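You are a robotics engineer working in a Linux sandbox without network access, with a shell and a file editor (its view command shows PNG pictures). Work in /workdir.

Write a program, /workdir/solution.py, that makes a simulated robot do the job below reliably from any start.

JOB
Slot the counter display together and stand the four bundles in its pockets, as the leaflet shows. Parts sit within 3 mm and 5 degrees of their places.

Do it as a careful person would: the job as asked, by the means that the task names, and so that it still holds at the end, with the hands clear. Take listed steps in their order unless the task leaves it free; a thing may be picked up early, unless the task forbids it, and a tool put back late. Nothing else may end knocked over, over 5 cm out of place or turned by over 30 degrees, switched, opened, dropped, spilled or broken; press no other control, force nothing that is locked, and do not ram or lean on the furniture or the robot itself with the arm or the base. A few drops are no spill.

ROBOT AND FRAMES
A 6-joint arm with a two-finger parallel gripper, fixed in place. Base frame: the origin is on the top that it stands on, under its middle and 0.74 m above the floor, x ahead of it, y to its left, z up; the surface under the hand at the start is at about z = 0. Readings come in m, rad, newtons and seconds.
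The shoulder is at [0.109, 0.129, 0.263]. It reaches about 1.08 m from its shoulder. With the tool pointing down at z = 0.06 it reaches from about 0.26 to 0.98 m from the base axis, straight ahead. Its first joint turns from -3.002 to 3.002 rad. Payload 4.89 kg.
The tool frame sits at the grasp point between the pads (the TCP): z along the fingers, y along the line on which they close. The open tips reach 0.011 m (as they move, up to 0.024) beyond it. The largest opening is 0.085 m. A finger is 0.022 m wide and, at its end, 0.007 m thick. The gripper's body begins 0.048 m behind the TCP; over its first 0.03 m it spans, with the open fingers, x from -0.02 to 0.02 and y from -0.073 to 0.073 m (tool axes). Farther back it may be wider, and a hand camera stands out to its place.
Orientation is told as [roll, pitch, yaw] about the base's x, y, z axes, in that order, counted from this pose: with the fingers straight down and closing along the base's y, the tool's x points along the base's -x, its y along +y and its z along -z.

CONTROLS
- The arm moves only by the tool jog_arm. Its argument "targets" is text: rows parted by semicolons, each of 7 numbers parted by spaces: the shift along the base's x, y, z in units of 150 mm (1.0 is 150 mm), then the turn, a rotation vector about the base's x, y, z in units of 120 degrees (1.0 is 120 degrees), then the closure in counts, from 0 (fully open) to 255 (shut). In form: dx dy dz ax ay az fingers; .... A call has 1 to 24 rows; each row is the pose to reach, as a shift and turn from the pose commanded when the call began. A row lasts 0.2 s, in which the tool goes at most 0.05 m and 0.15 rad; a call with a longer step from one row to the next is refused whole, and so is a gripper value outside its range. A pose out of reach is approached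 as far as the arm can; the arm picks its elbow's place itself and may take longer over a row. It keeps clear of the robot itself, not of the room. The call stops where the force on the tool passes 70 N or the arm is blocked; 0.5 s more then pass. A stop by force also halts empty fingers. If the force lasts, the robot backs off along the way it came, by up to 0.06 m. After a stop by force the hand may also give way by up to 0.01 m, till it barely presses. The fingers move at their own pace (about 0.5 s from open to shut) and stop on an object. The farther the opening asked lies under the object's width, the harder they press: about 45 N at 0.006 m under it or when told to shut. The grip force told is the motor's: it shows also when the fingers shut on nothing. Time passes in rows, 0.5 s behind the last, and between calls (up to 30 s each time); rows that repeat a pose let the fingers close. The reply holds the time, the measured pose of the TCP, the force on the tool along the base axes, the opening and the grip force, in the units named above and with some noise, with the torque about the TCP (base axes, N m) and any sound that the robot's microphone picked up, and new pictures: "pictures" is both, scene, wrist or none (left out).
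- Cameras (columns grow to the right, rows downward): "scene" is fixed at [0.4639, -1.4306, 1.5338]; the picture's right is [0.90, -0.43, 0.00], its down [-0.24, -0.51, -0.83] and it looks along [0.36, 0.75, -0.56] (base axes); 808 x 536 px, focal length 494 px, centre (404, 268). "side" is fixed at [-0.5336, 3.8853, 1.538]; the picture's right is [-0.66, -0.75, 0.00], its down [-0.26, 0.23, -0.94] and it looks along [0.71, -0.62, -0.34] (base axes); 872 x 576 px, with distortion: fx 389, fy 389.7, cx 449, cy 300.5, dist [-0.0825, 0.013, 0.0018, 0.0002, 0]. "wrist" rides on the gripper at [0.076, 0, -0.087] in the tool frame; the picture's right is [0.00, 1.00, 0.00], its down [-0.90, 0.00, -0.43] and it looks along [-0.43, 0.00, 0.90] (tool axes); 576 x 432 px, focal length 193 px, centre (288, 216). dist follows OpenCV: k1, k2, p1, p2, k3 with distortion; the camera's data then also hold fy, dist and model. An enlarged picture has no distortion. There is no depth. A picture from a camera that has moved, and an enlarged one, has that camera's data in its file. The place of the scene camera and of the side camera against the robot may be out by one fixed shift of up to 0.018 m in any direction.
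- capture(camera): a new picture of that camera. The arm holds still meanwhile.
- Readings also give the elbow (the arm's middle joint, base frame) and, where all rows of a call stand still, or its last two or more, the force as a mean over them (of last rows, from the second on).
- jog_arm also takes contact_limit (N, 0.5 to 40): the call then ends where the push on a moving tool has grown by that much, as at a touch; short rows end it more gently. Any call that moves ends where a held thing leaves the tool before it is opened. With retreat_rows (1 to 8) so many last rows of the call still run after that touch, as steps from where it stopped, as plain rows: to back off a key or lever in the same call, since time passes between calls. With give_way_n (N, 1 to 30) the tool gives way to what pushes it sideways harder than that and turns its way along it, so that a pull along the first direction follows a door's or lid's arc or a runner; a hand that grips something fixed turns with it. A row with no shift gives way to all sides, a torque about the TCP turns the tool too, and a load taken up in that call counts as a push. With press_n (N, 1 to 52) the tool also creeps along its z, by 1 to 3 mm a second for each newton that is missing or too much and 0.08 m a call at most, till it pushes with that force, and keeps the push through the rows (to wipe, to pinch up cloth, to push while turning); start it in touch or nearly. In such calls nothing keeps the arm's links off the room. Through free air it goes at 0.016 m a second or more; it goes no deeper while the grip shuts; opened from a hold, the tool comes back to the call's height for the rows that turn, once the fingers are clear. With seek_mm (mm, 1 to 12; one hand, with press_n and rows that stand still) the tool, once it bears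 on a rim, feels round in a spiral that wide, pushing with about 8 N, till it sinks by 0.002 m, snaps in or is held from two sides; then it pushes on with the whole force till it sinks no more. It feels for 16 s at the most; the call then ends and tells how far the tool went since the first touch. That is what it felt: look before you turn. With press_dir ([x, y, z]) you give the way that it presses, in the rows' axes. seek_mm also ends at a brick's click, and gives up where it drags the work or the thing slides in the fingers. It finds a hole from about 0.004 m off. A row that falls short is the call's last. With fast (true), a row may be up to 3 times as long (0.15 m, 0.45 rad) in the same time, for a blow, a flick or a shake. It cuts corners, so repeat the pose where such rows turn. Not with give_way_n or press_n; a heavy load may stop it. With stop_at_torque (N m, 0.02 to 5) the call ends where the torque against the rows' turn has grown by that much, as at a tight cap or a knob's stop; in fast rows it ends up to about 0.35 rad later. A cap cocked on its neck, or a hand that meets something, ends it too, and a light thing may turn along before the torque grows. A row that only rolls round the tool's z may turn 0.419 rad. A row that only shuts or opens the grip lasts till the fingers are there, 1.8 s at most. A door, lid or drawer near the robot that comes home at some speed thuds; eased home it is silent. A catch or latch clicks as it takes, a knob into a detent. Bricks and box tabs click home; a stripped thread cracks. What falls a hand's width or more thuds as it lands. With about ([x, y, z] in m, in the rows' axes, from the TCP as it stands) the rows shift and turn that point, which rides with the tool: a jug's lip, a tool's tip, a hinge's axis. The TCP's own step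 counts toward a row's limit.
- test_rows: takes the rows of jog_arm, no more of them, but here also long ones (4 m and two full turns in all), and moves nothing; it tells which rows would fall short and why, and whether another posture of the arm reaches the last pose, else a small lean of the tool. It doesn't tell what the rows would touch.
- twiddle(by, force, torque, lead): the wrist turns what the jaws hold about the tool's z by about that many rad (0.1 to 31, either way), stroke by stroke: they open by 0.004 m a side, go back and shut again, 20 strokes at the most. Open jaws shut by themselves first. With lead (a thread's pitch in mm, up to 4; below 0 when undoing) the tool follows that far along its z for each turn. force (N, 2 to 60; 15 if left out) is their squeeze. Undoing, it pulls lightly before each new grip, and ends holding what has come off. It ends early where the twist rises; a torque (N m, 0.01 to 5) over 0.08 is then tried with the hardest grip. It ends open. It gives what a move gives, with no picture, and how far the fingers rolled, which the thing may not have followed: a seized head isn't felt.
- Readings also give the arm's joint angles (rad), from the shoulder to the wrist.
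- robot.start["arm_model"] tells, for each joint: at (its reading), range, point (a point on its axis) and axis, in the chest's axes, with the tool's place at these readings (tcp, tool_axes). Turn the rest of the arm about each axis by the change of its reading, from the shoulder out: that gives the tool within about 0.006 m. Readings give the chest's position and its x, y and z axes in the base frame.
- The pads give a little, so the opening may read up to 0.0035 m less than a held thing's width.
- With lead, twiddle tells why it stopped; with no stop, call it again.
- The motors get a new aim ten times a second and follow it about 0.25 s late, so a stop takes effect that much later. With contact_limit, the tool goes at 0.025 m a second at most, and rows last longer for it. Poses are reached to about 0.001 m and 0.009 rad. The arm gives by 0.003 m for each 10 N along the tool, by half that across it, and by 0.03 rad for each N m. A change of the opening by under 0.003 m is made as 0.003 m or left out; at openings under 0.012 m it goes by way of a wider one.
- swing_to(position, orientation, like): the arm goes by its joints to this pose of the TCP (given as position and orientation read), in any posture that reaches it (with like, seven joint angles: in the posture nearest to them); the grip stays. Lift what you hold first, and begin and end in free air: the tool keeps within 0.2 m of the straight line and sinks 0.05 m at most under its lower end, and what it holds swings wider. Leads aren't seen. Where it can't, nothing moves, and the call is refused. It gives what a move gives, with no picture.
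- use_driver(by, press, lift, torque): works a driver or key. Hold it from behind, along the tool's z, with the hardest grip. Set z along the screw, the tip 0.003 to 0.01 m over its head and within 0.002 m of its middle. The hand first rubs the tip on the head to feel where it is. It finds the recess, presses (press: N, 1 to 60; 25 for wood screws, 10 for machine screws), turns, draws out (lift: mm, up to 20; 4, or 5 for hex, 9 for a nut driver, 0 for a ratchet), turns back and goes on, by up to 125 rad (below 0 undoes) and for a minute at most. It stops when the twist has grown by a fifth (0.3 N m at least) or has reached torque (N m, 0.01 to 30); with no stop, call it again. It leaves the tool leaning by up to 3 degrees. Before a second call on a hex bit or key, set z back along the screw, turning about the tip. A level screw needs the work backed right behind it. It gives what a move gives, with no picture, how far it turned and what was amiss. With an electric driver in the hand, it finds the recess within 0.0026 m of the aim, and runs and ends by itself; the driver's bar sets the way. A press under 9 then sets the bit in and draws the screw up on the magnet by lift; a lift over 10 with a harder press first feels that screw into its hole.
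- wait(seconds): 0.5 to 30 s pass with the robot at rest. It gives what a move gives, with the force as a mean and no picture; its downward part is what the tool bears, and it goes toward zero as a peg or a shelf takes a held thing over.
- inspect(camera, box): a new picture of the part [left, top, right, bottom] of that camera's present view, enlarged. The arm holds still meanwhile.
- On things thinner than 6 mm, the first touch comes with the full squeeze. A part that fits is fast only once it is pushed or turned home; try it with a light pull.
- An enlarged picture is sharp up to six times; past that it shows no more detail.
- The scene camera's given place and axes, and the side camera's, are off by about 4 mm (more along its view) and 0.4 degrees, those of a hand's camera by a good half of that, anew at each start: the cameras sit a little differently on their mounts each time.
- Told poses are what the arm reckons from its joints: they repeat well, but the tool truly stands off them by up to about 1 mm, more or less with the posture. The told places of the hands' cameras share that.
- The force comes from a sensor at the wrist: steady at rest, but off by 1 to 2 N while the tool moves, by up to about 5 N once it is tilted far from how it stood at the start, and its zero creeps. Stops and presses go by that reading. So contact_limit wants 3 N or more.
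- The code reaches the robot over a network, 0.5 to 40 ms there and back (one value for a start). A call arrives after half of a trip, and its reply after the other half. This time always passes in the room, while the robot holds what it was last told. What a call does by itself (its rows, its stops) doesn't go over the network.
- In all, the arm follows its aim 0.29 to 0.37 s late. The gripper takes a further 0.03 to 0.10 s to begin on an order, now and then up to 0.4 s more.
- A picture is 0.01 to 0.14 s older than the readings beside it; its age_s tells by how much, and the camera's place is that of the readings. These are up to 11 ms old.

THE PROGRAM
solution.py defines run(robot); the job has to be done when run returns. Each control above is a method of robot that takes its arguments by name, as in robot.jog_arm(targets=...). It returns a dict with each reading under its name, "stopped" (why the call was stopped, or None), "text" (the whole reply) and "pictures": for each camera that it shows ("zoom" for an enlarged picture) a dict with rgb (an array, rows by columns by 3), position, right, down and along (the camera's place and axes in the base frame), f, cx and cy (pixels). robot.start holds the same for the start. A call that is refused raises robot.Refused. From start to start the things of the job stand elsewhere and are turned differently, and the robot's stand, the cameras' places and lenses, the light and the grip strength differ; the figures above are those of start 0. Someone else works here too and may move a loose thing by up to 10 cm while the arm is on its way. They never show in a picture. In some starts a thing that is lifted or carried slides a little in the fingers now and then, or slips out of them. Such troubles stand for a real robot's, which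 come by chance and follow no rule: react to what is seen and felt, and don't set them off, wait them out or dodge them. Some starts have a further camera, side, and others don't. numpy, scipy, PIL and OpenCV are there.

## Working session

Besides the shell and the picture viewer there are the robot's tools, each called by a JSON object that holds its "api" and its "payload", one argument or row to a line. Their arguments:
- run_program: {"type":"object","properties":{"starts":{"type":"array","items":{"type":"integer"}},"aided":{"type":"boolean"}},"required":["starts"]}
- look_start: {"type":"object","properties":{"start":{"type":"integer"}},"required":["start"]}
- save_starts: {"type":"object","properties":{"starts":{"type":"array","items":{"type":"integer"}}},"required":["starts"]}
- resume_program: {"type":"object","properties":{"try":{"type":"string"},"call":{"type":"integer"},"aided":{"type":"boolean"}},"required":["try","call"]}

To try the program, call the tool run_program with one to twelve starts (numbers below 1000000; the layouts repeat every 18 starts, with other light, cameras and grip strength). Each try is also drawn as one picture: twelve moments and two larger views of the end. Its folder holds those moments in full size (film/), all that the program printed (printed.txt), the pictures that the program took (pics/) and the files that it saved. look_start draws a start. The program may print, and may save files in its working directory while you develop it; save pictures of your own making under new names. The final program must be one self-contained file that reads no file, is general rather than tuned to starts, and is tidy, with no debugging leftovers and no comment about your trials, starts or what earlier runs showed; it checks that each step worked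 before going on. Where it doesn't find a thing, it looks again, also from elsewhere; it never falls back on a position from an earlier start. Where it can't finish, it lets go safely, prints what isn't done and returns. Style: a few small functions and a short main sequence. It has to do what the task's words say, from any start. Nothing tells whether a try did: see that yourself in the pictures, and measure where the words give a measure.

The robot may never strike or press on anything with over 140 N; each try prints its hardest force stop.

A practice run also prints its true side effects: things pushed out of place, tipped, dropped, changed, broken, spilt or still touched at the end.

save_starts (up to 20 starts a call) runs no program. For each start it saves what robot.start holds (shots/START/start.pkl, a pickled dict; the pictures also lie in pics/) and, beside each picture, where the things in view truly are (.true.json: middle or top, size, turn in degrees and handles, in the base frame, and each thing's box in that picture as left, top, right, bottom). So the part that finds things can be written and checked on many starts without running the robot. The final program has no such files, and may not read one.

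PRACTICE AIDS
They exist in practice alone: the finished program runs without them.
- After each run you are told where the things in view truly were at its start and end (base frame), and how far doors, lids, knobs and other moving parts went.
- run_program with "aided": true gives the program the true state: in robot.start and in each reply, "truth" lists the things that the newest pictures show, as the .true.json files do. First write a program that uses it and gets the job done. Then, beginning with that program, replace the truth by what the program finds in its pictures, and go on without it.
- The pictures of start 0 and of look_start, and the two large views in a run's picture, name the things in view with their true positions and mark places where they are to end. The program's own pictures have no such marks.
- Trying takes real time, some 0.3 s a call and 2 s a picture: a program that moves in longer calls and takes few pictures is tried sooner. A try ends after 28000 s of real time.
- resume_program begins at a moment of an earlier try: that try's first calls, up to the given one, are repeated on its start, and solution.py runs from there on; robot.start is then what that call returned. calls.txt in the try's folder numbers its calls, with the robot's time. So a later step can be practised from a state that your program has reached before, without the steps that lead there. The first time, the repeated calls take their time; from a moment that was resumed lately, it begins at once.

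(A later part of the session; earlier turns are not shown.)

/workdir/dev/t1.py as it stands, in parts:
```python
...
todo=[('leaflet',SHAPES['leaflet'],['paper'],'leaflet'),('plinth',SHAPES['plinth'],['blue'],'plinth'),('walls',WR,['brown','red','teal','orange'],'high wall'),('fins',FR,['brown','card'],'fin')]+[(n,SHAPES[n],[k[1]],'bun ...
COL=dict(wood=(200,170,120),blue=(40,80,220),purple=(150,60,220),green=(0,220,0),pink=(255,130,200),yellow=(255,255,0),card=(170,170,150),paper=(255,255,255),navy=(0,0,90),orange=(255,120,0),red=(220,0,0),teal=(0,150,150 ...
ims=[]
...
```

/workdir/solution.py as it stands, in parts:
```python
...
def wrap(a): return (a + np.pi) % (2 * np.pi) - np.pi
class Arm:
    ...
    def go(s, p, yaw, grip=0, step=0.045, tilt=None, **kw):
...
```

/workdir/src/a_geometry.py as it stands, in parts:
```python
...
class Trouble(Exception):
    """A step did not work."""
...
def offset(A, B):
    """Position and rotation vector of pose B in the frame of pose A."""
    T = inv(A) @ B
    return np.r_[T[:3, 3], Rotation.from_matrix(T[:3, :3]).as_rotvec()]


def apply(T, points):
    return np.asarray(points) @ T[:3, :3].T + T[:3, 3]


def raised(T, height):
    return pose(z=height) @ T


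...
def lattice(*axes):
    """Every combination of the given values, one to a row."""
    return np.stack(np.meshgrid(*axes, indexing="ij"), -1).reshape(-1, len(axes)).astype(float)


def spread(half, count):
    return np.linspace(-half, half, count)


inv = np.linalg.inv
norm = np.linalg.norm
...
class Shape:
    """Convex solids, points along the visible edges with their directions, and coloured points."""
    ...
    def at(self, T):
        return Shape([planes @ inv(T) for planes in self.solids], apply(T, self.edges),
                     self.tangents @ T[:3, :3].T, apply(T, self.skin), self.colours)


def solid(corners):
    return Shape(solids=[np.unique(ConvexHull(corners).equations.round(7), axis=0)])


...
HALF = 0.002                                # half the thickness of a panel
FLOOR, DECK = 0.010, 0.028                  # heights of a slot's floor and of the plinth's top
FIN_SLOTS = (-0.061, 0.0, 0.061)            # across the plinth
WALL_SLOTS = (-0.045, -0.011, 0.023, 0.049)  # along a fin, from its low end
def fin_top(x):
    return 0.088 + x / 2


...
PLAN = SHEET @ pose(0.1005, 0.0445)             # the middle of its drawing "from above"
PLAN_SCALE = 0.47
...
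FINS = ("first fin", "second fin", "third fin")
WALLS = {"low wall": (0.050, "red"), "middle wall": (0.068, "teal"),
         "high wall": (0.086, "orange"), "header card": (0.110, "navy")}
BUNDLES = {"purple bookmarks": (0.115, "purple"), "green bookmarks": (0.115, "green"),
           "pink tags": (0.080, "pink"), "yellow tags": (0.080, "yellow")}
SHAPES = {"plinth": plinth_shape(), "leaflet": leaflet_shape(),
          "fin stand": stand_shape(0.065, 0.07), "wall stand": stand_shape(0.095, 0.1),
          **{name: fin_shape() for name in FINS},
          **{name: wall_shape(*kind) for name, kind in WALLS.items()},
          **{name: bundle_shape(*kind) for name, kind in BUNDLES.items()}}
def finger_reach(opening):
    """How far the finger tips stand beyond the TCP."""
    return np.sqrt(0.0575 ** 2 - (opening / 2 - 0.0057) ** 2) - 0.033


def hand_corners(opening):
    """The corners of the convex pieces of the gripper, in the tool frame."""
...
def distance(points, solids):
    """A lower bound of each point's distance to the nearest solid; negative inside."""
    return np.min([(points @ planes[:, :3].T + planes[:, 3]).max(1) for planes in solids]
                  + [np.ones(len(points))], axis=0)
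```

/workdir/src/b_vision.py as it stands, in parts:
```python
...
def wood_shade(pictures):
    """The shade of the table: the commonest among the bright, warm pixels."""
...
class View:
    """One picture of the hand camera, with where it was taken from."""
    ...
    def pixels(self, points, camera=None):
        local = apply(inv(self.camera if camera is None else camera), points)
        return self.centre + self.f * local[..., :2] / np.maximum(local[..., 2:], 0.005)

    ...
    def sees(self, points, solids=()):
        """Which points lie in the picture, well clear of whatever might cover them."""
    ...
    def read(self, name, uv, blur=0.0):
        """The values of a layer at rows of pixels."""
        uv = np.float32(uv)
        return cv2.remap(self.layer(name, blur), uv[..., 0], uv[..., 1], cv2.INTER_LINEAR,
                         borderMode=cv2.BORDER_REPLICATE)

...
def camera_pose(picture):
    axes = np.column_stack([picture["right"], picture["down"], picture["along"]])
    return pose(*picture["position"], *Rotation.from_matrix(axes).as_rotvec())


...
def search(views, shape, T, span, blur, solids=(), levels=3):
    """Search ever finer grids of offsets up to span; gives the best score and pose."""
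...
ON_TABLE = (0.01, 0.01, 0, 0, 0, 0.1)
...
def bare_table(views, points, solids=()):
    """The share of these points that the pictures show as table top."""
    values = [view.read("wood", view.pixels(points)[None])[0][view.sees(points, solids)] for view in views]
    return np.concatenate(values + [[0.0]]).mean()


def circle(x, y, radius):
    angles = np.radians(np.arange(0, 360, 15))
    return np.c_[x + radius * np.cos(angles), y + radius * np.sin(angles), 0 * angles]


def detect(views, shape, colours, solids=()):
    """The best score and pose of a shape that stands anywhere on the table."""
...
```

```bash
cd /workdir && sed -i 's/grey=(60,60,60))/grey=(60,60,60),other=(0,255,200))/' dev/t1.py && python3 dev/t1.py 5 17 | grep 'tags\|green'
cat > src/c_arm.py <<'EOF'
# ---------------------------------------------------------------- the arm

DOWN = pose(ry=np.pi)       # the tool's axes with the fingers straight down
WIDE = 0.085                # the largest opening
MAX_TWIST = 2.85            # of the last joint, with a margin


class Arm:
    """Moves the tool, works the fingers and takes pictures."""

    def __init__(self, robot):
        self.robot, self.readings = robot, robot.start
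        self.opening = WIDE
        self.lens = robot.start["pictures"]["wrist"]
        self.bracket = inv(self.tool) @ camera_pose(self.lens)
        self.mount = np.eye(4)
        self.wood = wood_shade([self.lens["rgb"]])
        model = robot.start["arm_model"]
        point, axis, tcp = np.array(model["point"]), np.array(model["axis"]), np.array(model["tcp"])
        self.root = point[0] + robot.start["chest position"]
        self.upper, self.fore = (norm(np.cross(point[b] - point[a], axis[1])) for a, b in ((1, 3), (3, 4)))
        self.aside = (point[5] - point[0]) @ axis[1]
        self.neck, self.hand = abs((tcp - point[5]) @ axis[5:7].T)

    @property
    def tool(self):
        return pose(*self.readings["position"], *Rotation.from_euler("xyz", self.readings["orientation"]).as_rotvec()) @ DOWN

    def posture(self, T):
        """For a tool pose: the reach to spare, the last joint's angle and points along the links."""
        centre = T[:3, 3] - self.hand * T[:3, 2] - self.root
        turn = np.arctan2(centre[1], centre[0]) - np.arcsin(min(self.aside / norm(centre[:2]), 1))
        left = np.array([-np.sin(turn), np.cos(turn), 0])
        ahead = np.cross(T[:3, 2], left) / norm(np.cross(T[:3, 2], left))
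        wrist = centre - self.neck * ahead - self.aside * left
        span = norm(wrist)
        along = min((span ** 2 + self.upper ** 2 - self.fore ** 2) / (2 * span), self.upper)
        elbow = (along * wrist + np.sqrt(self.upper ** 2 - along ** 2) * np.cross(wrist, left)) / span
        links = np.r_[np.linspace(0, elbow, 12) + self.aside * left, np.linspace(elbow, wrist, 12),
                      np.linspace(wrist, wrist + self.aside * left, 4), [centre]]
        twist = np.arctan2(T[:3, 1] @ ahead, -T[:3, 0] @ ahead)
        return self.upper + self.fore - 0.012 - span, twist, links + self.root

    def reaches(self, T):
        spare, twist, _ = self.posture(T)
        return spare >= 0 and abs(twist) < MAX_TWIST and norm((apply(T, (0, 0, -self.hand)) - self.root)[:2]) > 0.22

    def drawn_in(self, T):
        """The pose, moved toward the robot as far as its reach demands."""
        inward = (self.root - T[:3, 3])[:2]
        for _ in range(100):
            if self.posture(T)[0] < 0:
                T = pose(*0.004 * inward / norm(inward)) @ T
            else:
                break
        return T

    def line(self, A, B, step=0.035):
        """Poses from A to B, a row apart, turning the way that the last joint can."""
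        yaw = np.arctan2(np.cross(A[:3, 1], B[:3, 1])[2], A[:2, 1] @ B[:2, 1])
        (ax, ay), (bx, by) = A[:2, 3] - self.root[:2], B[:2, 3] - self.root[:2]
        due = wrap(np.arctan2(by, bx) - np.arctan2(ay, ax)) - (self.posture(B)[1] - self.posture(A)[1])
        yaw = due + wrap(yaw - due)
        lean = offset(pose(rz=yaw) @ A, B)[3:]
        count = int(max(norm(B[:3, 3] - A[:3, 3]) / step, (abs(yaw) + norm(lean)) / 0.14)) + 1
        path = []
        for share in np.linspace(0, 1, count + 1)[1:]:
            T = pose(rz=share * yaw) @ A @ pose(0, 0, 0, *share * lean)
            T[:3, 3] = A[:3, 3] + share * (B[:3, 3] - A[:3, 3])
            path.append(T)
        return path

    def jog(self, path, **options):
        """Go through the poses; tells whether nothing stopped the arm."""
        for first in range(0, len(path), 24):
            origin = path[first - 1] if first else self.tool
            rows = [np.r_[(T[:3, 3] - origin[:3, 3]) / 0.15,
                          Rotation.from_matrix(T[:3, :3] @ origin[:3, :3].T).as_rotvec(degrees=True) / 120]
                    for T in path[first:first + 24]]
            closure = round(255 * (1 - self.opening / WIDE))
            text = "; ".join(" ".join(f"{value:.6f}" for value in row) + f" {closure}" for row in rows)
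            self.readings = self.robot.jog_arm(targets=text, **options)
            if self.readings["stopped"]:
                return False
        return True

    def move(self, T, step=0.035, **options):
        return self.jog(self.line(self.tool, T, step), **options)

    def rise(self, height, step=0.02, **options):
        return self.jog([self.drawn_in(T) if height > 0.03 else T
                         for T in self.line(self.tool, raised(self.tool, height), step)], **options)

    def fingers(self, opening):
        if opening != self.opening:
            self.opening = opening
            self.jog([self.tool] * 3)

    def rest(self):
        """Let the arm settle; gives the upward force on the tool."""
        self.readings = self.robot.wait(seconds=0.5)
        return self.readings["wrist_force"][2]

    def view(self, box):
        """An enlarged picture of this part of the hand camera's field."""
        picture = self.robot.inspect(camera="wrist", box=[int(side) for side in box])["pictures"]["zoom"]
        hand = [solid(apply(self.tool, piece)).solids[0] for piece in hand_corners(self.readings["opening"])]
        return View(picture, self.mount, self.wood, hand)

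    def look(self, points, strips=1):
        """Pictures that together frame these points, as far as the gripper leaves the field free."""
        wide = View(self.lens, self.mount, self.wood, [])
        uv = wide.pixels(points, self.tool @ self.bracket @ self.mount)
        limit, least = wide.size * (1, 0.8), wide.size / 12
        low, high = np.clip([uv.min(0) - 8, uv.max(0) + 8], 0, limit)
        half = np.maximum((high - low) / (2, 2 * strips), least)
        middles = [np.clip(low + (high - low) * (0.5, (k + 0.5) / strips), half, limit - half) for k in range(strips)]
        return [self.view([*(middle - half), *(middle + half)]) for middle in middles]


EOF
cat > src/d_scene.py <<'EOF'
# ---------------------------------------------------------------- what stands where

TELLTALES = {"leaflet": ["paper"], "plinth": ["blue"], "wall stand": ["brown", "red", "teal", "orange"],
             "fin stand": ["brown", "card"], **{name: [colour] for name, (_, colour) in BUNDLES.items()}}


class Scene:
    """The things on the table: each has a pose on the table or on whatever carries it."""

    def __init__(self, arm):
        self.arm = arm
        self.places = {name: ("fin stand", pose(0, y, FLOOR)) for name, y in zip(FINS, spread(0.045, 3))}
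        self.places |= {name: ("wall stand", pose(0, y, FLOOR)) for name, y in zip(WALLS, spread(0.075, 4))}
        self.overview = []

    def pose(self, name):
        if name in ("table", "hand"):
            return self.arm.tool if name == "hand" else np.eye(4)
        carrier, T = self.places[name]
        return self.pose(carrier) @ T

    def carrier(self, name):
        return self.places[name][0] if name in self.places else None

    def set(self, name, T, carrier="table"):
        self.places[name] = carrier, inv(self.pose(carrier)) @ T

    def shape(self, name, without=None):
        """A thing with all that it carries, in its own frame."""
        return sum((self.shape(part, without).at(T) for part, (carrier, T) in self.places.items()
                    if carrier == name and part != without), SHAPES.get(name, Shape()))

    def clearance(self, path, opening, without=None, load=None):
        """The least gap that the arm, the hand and its load keep from the things along a path."""
        things = self.shape("table", without)
        pieces = hand_corners(opening) + [lattice([0.03, 0.1], [-0.03, 0.03], [-0.075, -0.13])]
        hand = sum(map(solid, pieces), load or Shape())
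        corners = np.vstack(pieces + [hand.edges[::3]])
        gaps = [1.0]
        for T in path:
            near = apply(inv(T), things.edges[norm(things.edges - T[:3, 3], axis=1) < 0.22])
            gaps += [distance(near, hand.solids).min(initial=1), distance(apply(T, corners), things.solids).min(),
                     distance(self.arm.posture(T)[2], things.solids).min() - 0.065, apply(T, corners)[:, 2].min() + 0.01]
        return min(gaps)


def travel(scene, goal):
    """Take the tool to a pose, passing above everything on the way."""
    arm, start = scene.arm, scene.arm.tool
    for height in np.arange(max(start[2, 3], goal[2, 3]), 0.65, 0.02):
        up, over = (raised(T, height - T[2, 3]) for T in (start, goal))
        across = [arm.drawn_in(T) for T in arm.line(up, over)]
        if scene.clearance([up] + across, arm.readings["opening"], load=scene.shape("hand")) > 0.018:
            break
    ends = [[arm.drawn_in(T) for T in arm.line(A, B, 0.025)] for A, B in ((start, up), (over, goal))]
    if not arm.jog(ends[0] + across + ends[1]):
        raise Trouble("the arm was stopped on its way")
    arm.rest()


def survey_view(scene, bearing, radius):
    """A wide picture from high above the table."""
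    arm = scene.arm
    travel(scene, pose(*arm.root[:2], rz=bearing) @ pose(radius, 0, 0.5, ry=-0.12) @ DOWN)
    height, width = arm.lens["rgb"].shape[:2]
    return arm.view([0.2 * width, 0, 0.8 * width, 0.6 * height])


def bearing_of(scene, T):
    x, y = T[:2, 3] - scene.arm.root[:2]
    return np.arctan2(y, x)


def survey(scene, names, bearing):
    """Find these things from above, looking ever farther round this bearing until all are found."""
    rounds = [[(0.0, 0.52), (0.45, 0.58), (0.15, 0.66), (-0.15, 0.66), (-0.45, 0.58)]]
    rounds += [[(0.0, 0.36), (side * 0.5, 0.4), (side * 0.8, 0.6), (side * 0.4, 0.68)] for side in (-1, 1)]
    rounds += [[(side * turn, 0.55) for turn in (1.1, 1.4, 1.7, 2.0)] for side in (-1, 1)]
    views = []
    for stations in rounds:
        for turn, radius in stations:
            views.append(survey_view(scene, np.clip(bearing + turn, -2.0, 2.0), radius))
            if "plinth" not in scene.places:
                score, T = detect(views, SHAPES["plinth"], TELLTALES["plinth"])
                if score > 0.7:
                    scene.set("plinth", T)
                    bearing = bearing_of(scene, T)
        scene.arm.wood = wood_shade([view.rgb for view in views])
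        for view in views:
            view.wood, view.cache = scene.arm.wood, {}
        scene.overview = views
        for name in names:
            scene.places.pop(name, None)
        for name in names:
            shape, others = scene.shape(name), scene.shape("table").solids
            score, T = detect(views, shape, TELLTALES[name], others)
            T, _, share = fit(views, shape, T, ON_TABLE, others, 0.004)
            if score > 0.5 and share > 0.6:
                scene.set(name, T)
        if all(name in scene.places for name in names):
            return
    raise Trouble("not found: " + ", ".join(name for name in names if name not in scene.places))


def confirm(scene, name, views):
    """Measure a thing on the table anew from near; tells whether it is still about where it was."""
    shape, others = scene.shape(name), scene.shape("table", name).solids + scene.shape("hand").at(scene.arm.tool).solids
    score, T = search(views, shape, scene.pose(name), (0.012, 0.012, 0, 0, 0, 0.12), 0.002, others)
    T, _, share = fit(views, shape, T, ON_TABLE, others)
    if score > 0.45 and share > 0.5:
        scene.set(name, T)
        return True
    return False


def calibrate(scene):
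    """Work out how the camera sits on the hand from views of the plinth from all sides."""
    arm, shape = scene.arm, SHAPES["plinth"]
    for _ in range(3):
        stations = [scene.pose("plinth") @ pose(rz=k * np.pi / 2 + 0.2) @ pose(0.01, 0, 0.17) @ DOWN for k in range(4)]
        views = []
        for T in sorted(filter(arm.reaches, stations), key=lambda T: arm.posture(T)[1]):
            travel(scene, T)
            views += arm.look(shape.at(scene.pose("plinth")).edges)
        travel(scene, raised(arm.tool, 0.15))
        views += arm.look(shape.at(scene.pose("plinth")).edges)
        T, correction, share = fit(views, shape, scene.pose("plinth"), ON_TABLE, scene.shape("table", "plinth").solids,
                                   0.006, (0.003,) * 3 + (0.005,) * 3)
        if share > 0.8:
            arm.mount = arm.mount @ correction
            scene.set("plinth", T)
            return
        survey(scene, ["plinth"], bearing_of(scene, T))
    raise Trouble("the hand camera could not be calibrated")


def read_leaflet(scene):
    """Each part's pose on the plinth, in the leaflet's order; its plan gives the bundles' pockets."""
    goals = {name: pose(x, 0, FLOOR, rz=np.pi / 2) for name, x in zip(FINS, FIN_SLOTS)}
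    goals |= {name: pose(0, y, DECK) for name, y in reversed(list(zip(WALLS, WALL_SLOTS[:3])))}
    plan = scene.pose("leaflet") @ PLAN
    for names, y in ((list(BUNDLES)[:2], 0.006), (list(BUNDLES)[2:], -0.028)):
        def shown(name, x):
            patch = apply(plan, PLAN_SCALE * lattice(x + spread(0.016, 5), y + 0.003 + spread(0.006, 3), [0]))
            return sum(view.read(BUNDLES[name][1], view.pixels(patch)[None])[0] @ view.sees(patch)
                       for view in scene.overview)
        x = max((0.0305, -0.0305), key=lambda x: shown(names[0], x) + shown(names[1], -x))
        goals |= {names[0]: pose(x, y, DECK), names[1]: pose(-x, y, DECK)}
    return goals | {"header card": pose(0, WALL_SLOTS[3], 0.08)}


EOF
cat > src/e_job.py <<'EOF'
# ---------------------------------------------------------------- the job

@dataclass
class Grip:
    tool: np.ndarray    # the tool's pose in the part's frame
    width: float
    cost: float = 0.0

    @property
    def approach(self):
        return min(self.width + 0.022, WIDE)

    @property
    def release(self):
        return self.width + (0.004 if self.width > 0.04 else 0.009)


def grips(name):
    """The ways to take a standing part."""
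    for yaw in (0, np.pi):
        if name in FINS:
            yield Grip(pose(0.006, 0, 0.08, rz=yaw) @ DOWN, 2 * HALF, yaw / 6)
        elif name in WALLS:
            yield Grip(pose(rz=yaw) @ pose(-0.023, 0, WALLS[name][0]) @ DOWN, 2 * HALF)
        else:
            height = BUNDLES[name][0]
            depth = 0.015 if height < 0.1 else 0.024
            for (turn, width), lean in itertools.product(((0, 0.026), (np.pi / 2, 0.05)), spread(0.75, 7)):
                yield Grip(pose(0, 0, height - depth + 0.005, rz=yaw + turn) @ DOWN @ pose(ry=lean)
                           @ pose(z=0.005 - finger_reach(width)), width, 3 * abs(lean) + turn / 3)


def effort(scene, name, T, opening, room):
    """How awkward it is to come down to this tool pose and to rise from it; infinite if it can't be done."""
    arm = scene.arm
    if not (arm.reaches(T) and arm.reaches(raised(T, 0.1))):
        return np.inf
    gap = scene.clearance([raised(T, height) for height in (0, 0.03, 0.07)], opening, name)
    return np.inf if gap < room else 150 * max(0.012 - gap, 0) + 0.1 * abs(arm.posture(T)[1])


def twins(name, T):
    """The poses in which a part looks the same."""
    return [T] if name in FINS else [T, T @ pose(rz=np.pi)]


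def plan_grip(scene, name, goals):
    """The easiest grip that serves both where the part stands and at one of these poses, with that pose."""
    options = [(np.inf, None, None)]
    for grip in grips(name):
        cost = grip.cost + effort(scene, name, scene.pose(name) @ grip.tool, grip.approach, 0.003)
        if cost < np.inf:
            options += [(cost + effort(scene, name, T @ grip.tool, grip.release, 0.0), grip, T) for T in goals]
    return min(options, key=lambda option: option[0])[1:]


def free_spots(scene, name):
    """Poses on bare table, near the part and well within reach, where it can be set down."""
    here, things = scene.pose(name)[:3, 3], scene.shape("table", name)
    spots = lattice(here[0] + spread(0.36, 25), here[1] + spread(0.36, 25), [0.01])
    radius = norm(spots[:, :2] - scene.arm.root[:2], axis=1)
    costs = (norm(spots - here, axis=1) + 8 * np.maximum(0.09 - distance(spots, things.solids), 0)
             + 8 * np.maximum(abs(radius - 0.58) - 0.24, 0))
    for x, y, _ in spots[np.argsort(costs)]:
        if bare_table(scene.overview, np.r_[circle(x, y, 0.02), circle(x, y, 0.05)], things.solids) > 0.9:
            return [pose(x, y, rz=yaw) for yaw in np.radians(np.arange(0, 360, 45))]
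    return []


def locate(scene, name):
    """Measure the part under the hand; tells whether it was there."""
    base = name if scene.carrier(name) == "table" else scene.carrier(name)
    views = scene.arm.look(scene.shape(base).at(scene.pose(base)).edges)
    if not confirm(scene, base, views):
        survey(scene, [base], bearing_of(scene, scene.pose(base)))
        return False
    if base != name:
        T, _, _ = fit(views, SHAPES[name], scene.pose(name), (0.002, 0.0003, 0, 0.005, 0, 0.003),
                      scene.shape("table", name).solids)
        scene.set(name, T, base)
    return True


def take(scene, name, grip):
    """Grip the part and lift it; tells whether it stood where the grip was planned for."""
    arm, planned = scene.arm, scene.pose(name)
    arm.fingers(grip.approach)
    travel(scene, raised(planned @ grip.tool, 0.09))
    if not locate(scene, name):
        return False
    arm.move(raised(scene.pose(name) @ grip.tool, 0.045))
    arm.rest()
    if not locate(scene, name):
        return False
    if not arm.move(scene.pose(name) @ grip.tool, 0.005, contact_limit=8):
        raise Trouble(f"the fingers met something on the way to the {name}")
    arm.move(scene.pose(name) @ grip.tool)
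    arm.fingers(max(grip.width - 0.006, 0))
    scene.places[name] = "hand", inv(grip.tool)
    arm.rise(0.025, 0.008)
    return True


def measure_held(scene, name, grip):
    """See how the part sits in the fingers."""
    arm, shape = scene.arm, SHAPES[name].at(scene.places[name][1])
    if abs(arm.readings["opening"] - grip.width + 0.001) > 0.0028:
        raise Trouble(f"the {name} is not in the fingers")
    views = arm.look(shape.at(arm.tool).edges, 1 if name in BUNDLES else 2)
    score, T = search(views, shape, arm.tool, (0.004, 0.0006, 0.008, 0, 0.05, 0), 0.001)
    T, _, share = fit(views, shape, T, (0.004, 0.0005, 0.004, 0.0003, 0.03, 0.003), reach=0.001)
    scene.set(name, T @ scene.places[name][1], "hand")


def line_up(scene, name, grip, carrier, goal, height):
    """Bring the held part exactly above its place, this much higher."""
    arm = scene.arm
    for _ in range(5):
        if carrier != "table" and not confirm(scene, carrier, arm.look(SHAPES[carrier].at(scene.pose(carrier)).edges)):
            raise Trouble("the plinth has moved")
        measure_held(scene, name, grip)
        wanted = raised(scene.pose(carrier) @ goal, height)
        error = offset(wanted, scene.pose(name))
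        if abs(error[1]) + 0.06 * abs(error[5]) < (0.0002 if name in FINS else 0.0005) and norm(error[:3]) < 0.001:
            return
        arm.move(wanted @ inv(scene.places[name][1]), 0.015)
        arm.rest()


def entry_height(name, goal):
    """How far above its place a part is just clear of its slot or pocket."""
    if name in FINS:
        return DECK - FLOOR + 0.003
    return FLOOR + fin_top(goal[1, 3]) - goal[2, 3] + (0.005 if name in WALLS else 0.018)


def put(scene, name, grip, carrier, goal):
    """Carry the held part to a pose on the carrier, lower it by feel and let go."""
    arm = scene.arm
    travel(scene, raised(scene.pose(carrier) @ goal, 0.165 - goal[2, 3]) @ inv(scene.places[name][1]))
    entry = entry_height(name, goal) if carrier == "plinth" else 0.01
    line_up(scene, name, grip, carrier, goal, entry)
    free = arm.rest()
    if name in FINS:
        arm.rise(-0.0045, 0.001)
        print("probe", arm.rest() - free)
    arm.rise(goal[2, 3] + 0.003 - scene.pose(name)[2, 3], 0.003, contact_limit=6)
    print("near", arm.rest() - free, scene.pose(name)[2, 3] - goal[2, 3])
    arm.rise(max(goal[2, 3] - 0.0015 - scene.pose(name)[2, 3], -0.005), 0.001, contact_limit=10)
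    print("home", arm.rest() - free, scene.pose(name)[2, 3] - goal[2, 3])
    arm.fingers(grip.release)
    scene.places[name] = carrier, goal
    arm.rise(0.09)
    arm.rest()


def install(scene, name, goal):
    for _ in range(5):
        carrier = "plinth"
        grip, T = plan_grip(scene, name, twins(name, scene.pose("plinth") @ goal))
        if grip is None and name in BUNDLES:
            carrier = "table"
            grip, T = plan_grip(scene, name, free_spots(scene, name))
        if grip is None:
            raise Trouble(f"no way to grip the {name}")
        T = inv(scene.pose(carrier)) @ T
        if take(scene, name, grip):
            put(scene, name, grip, carrier, T)
            if carrier == "plinth":
                return
    raise Trouble(f"the {name} is not in its place")


def run(robot):
    scene = Scene(Arm(robot))
    try:
        survey(scene, list(TELLTALES), bearing_of(scene, scene.arm.tool))
        goals = read_leaflet(scene)
        calibrate(scene)
        for name, goal in goals.items():
            install(scene, name, goal)
    except Trouble as trouble:
        print("Not finished:", trouble)
EOF
cat > dev/hooks.py <<'EOF'


# ======================= development hooks (not part of the solution)
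import sys as _sys, pickle as _pickle, time as _time, traceback as _tb, builtins as _bi
np.set_printoptions(suppress=True, precision=2, linewidth=170)
_K = np.r_[1000, 1000, 1000, 57.3, 57.3, 57.3]
_LOG = open('log.txt', 'w'); _N = [0]; _REC = []; _NOTES = []
def _log(*a): _bi.print('[%d]' % _N[0], *a, file=_LOG, flush=True)
def print(*a): _log('PRINT', *a); _NOTES.append(' '.join(map(str, a)))
def _fmt(T): return np.r_[T[:3, 3] * 1000, Rotation.from_matrix(T[:3, :3]).as_euler('xyz', degrees=True)]
class _Robot:
    def __init__(s, r): s._r = r; s.start = r.start; s.Refused = r.Refused; s.truth = {}
    def __getattr__(s, k):
        def call(**kw):
            r = getattr(s._r, k)(**kw); _N[0] += 1
            if k != 'inspect' and k != 'capture':
                extra = [l for l in r['text'].split('\n') if not l.startswith(('time', 'position', 'orientation', 'wrist_force', 'ft_torque', 'opening', 'finger_force', 'joint', 'elbow', 'chest'))]
                _log('   .', k, kw.get('targets', '').count(';') + 1, {a: b for a, b in kw.items() if a not in ('targets', 'seconds')} or '', 't', r.get('time'), r.get('position'), r.get('orientation'), 'F', r.get('wrist_force'), r.get('ft_torque'), 'o', r.get('opening'), r.get('finger_force'), ('EVENT %s' % extra) if extra else '')
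            if 'truth' in r:
                now = {(t['name'], tuple(t['centre']), t['yaw'], t['tilt']) for t in r['truth']}
                for t in now - set(s.truth): _log('   TRUTH', *t); s.truth[t] = 1
            return r
        return call
_view0 = Arm.view
def _view(s, box):
    v = _view0(s, box); v.n = _N[0]; v.tool = s.tool; return v
Arm.view = _view
def _pack(views): return [dict(n=v.n, camera=v.camera, wood=v.wood, hand=v.hand, tool=v.tool) for v in views]
_fit0 = fit
def fit(views, shape, T, slack, solids=(), *a, **k):
    out = _fit0(views, shape, T, slack, solids, *a, **k); f = _sys._getframe(1)
    _REC.append(dict(who=f.f_code.co_name, name=f.f_locals.get('name'), views=_pack(views), shape=vars(shape), T=T, slack=slack, solids=solids, a=a, k=k, out=out))
    _log(' fit#%d' % (len(_REC) - 1), f.f_code.co_name, f.f_locals.get('name'), 'score %.2f' % f.f_locals.get('score', 0), 'share %.2f' % out[2], 'pose', _fmt(out[0]), 'd', offset(T, out[0]) * _K, *(['mount', offset(np.eye(4), out[1]) * _K] if abs(out[1] - np.eye(4)).max() > 0 else []))
    return out
def _wrap(name, after=None):
    if name not in globals(): return
    g = globals()[name]
    def w(*a, **k):
        _log('>', name, *[x for x in a if isinstance(x, (str, float)) or (isinstance(x, list) and x and isinstance(x[0], str))])
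        try: out = g(*a, **k)
        except Trouble as e:
            if not getattr(e, 'seen', 0): _log('TROUBLE', name, e); _NOTES.append('T[%d] %s' % (_N[0], e)); e.seen = 1
            raise
        if after: after(out, *a)
        return out
    globals()[name] = w
for _n in ('survey', 'calibrate', 'take', 'put', 'line_up', 'install', 'locate', 'lower', 'press_home', 'recover', 'check', 'set_upright'): _wrap(_n)
_wrap('measure_held', lambda o, sc, n, g, *a: _log('  HELD', n, offset(np.eye(4), sc.places[n][1] @ g.tool) * _K))
_wrap('plan_grip', lambda o, *a: _log('  GRIP', o[0] and (_fmt(o[0].tool), o[0].width)))
_wrap('read_leaflet', lambda o, *a: _NOTES.append('plan ' + ''.join('LR'[int(o[n][0, 3] > 0)] for n in BUNDLES)))
_run0 = run
def run(robot):
    t0 = _time.time()
    try: _run0(_Robot(robot))
    except Exception: _log(_tb.format_exc()); _NOTES.append('CRASH ' + _tb.format_exc()[-400:])
    _pickle.dump(_REC, open('rec.pkl', 'wb'))
    _bi.print('%.0fs cpu %.0f;' % (_time.time() - t0, _time.process_time()), '; '.join(n for n in _NOTES if not n.startswith(('probe', 'near', 'home')))[-900:])
EOF
cat > dev/mk.sh <<'EOF'
#!/bin/sh
cd /workdir; cat src/[a-z]_*.py > solution.py; [ "$1" = final ] || cat dev/hooks.py >> solution.py; python3 -m py_compile solution.py; rm -rf __pycache__
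EOF
chmod +x dev/mk.sh; dev/mk.sh
```

```text
green bookmarks   0.54 [0.57 0.43] 0.85 [-1.3  1.8] 180 0.7s
pink tags         0.63 [0.55 0.8 ] 0.84 [-1.3  1.3] 179 1.1s
yellow tags       0.71 [0.61 0.91] 0.93 [-0.7  1.1] -180 0.8s
green bookmarks   0.71 [0.64 0.79] 0.76 [-0.7 -2.4] -179 0.6s
pink tags         0.61 [0.55 0.59] 0.73 [ 0.4 -2. ] 179 1.4s
yellow tags       0.60 [0.51 0.39] 0.74 [-41.9 119.6] 125 1.2s
```

{"api": "run_program", "payload": {
  "starts": [14],
  "aided": true
}}

```text
start 14: the program ran to its end; ended at 190 s after 158 calls; force stops 0; side effects: none; picture: runs/008_start14/film.png
truly, at the start (base frame, m): display plinth middle [0.507, -0.45, 0.014], turned -164.0 degrees; side fin middle [0.308, -0.66, 0.069], turned 148.0 degrees; side fin middle [0.332, -0.622, 0.069], turned 148.0 degrees; side fin middle [0.356, -0.584, 0.069], turned 148.0 degrees; low wall middle [0.788, -0.329, 0.035], turned 66.0 degrees; middle wall middle [0.742, -0.309, 0.044], turned 66.0 degrees; high wall middle [0.696, -0.288, 0.053], turned 66.0 degrees; header card middle [0.651, -0.268, 0.065], turned 66.0 degrees; gift tag bundle middle [0.648, -0.618, 0.04], turned -139.0 degrees; gift tag bundle middle [0.496, -0.663, 0.04], turned 138.0 degrees; bookmark bundle middle [0.337, -0.806, 0.058], turned -32.0 degrees; bookmark bundle middle [0.486, -0.739, 0.058], turned 64.0 degrees; panel stand middle [0.332, -0.622, 0.013], turned 148.0 degrees; display leaflet middle [0.256, -0.325, 0.133], turned 43.0 degrees; card box middle [-0.063, -0.587, 0.018], turned 53.0 degrees
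truly, at the end (base frame, m): display plinth middle [0.507, -0.45, 0.014], turned -164.0 degrees; side fin middle [0.449, -0.47, 0.077], turned -74.0 degrees; side fin middle [0.508, -0.453, 0.069], turned -74.0 degrees; side fin middle [0.566, -0.435, 0.069], turned -73.0 degrees; low wall middle [0.788, -0.329, 0.035], turned 66.0 degrees; middle wall middle [0.742, -0.309, 0.044], turned 66.0 degrees; high wall middle [0.696, -0.288, 0.053], turned 66.0 degrees; header card middle [0.651, -0.268, 0.065], turned 66.0 degrees; gift tag bundle middle [0.648, -0.618, 0.04], turned -139.0 degrees; gift tag bundle middle [0.496, -0.663, 0.04], turned 138.0 degrees; bookmark bundle middle [0.337, -0.806, 0.058], turned -32.0 degrees; bookmark bundle middle [0.486, -0.739, 0.058], turned 64.0 degrees; panel stand middle [0.332, -0.622, 0.013], turned 148.0 degrees; display leaflet middle [0.256, -0.325, 0.133], turned 43.0 degrees; panel stand middle [0.719, -0.298, 0.013], turned 66.0 degrees
161s cpu 18; plan RLRL; T[158] no way to grip the high wall; Not finished: no way to grip the high wall
```

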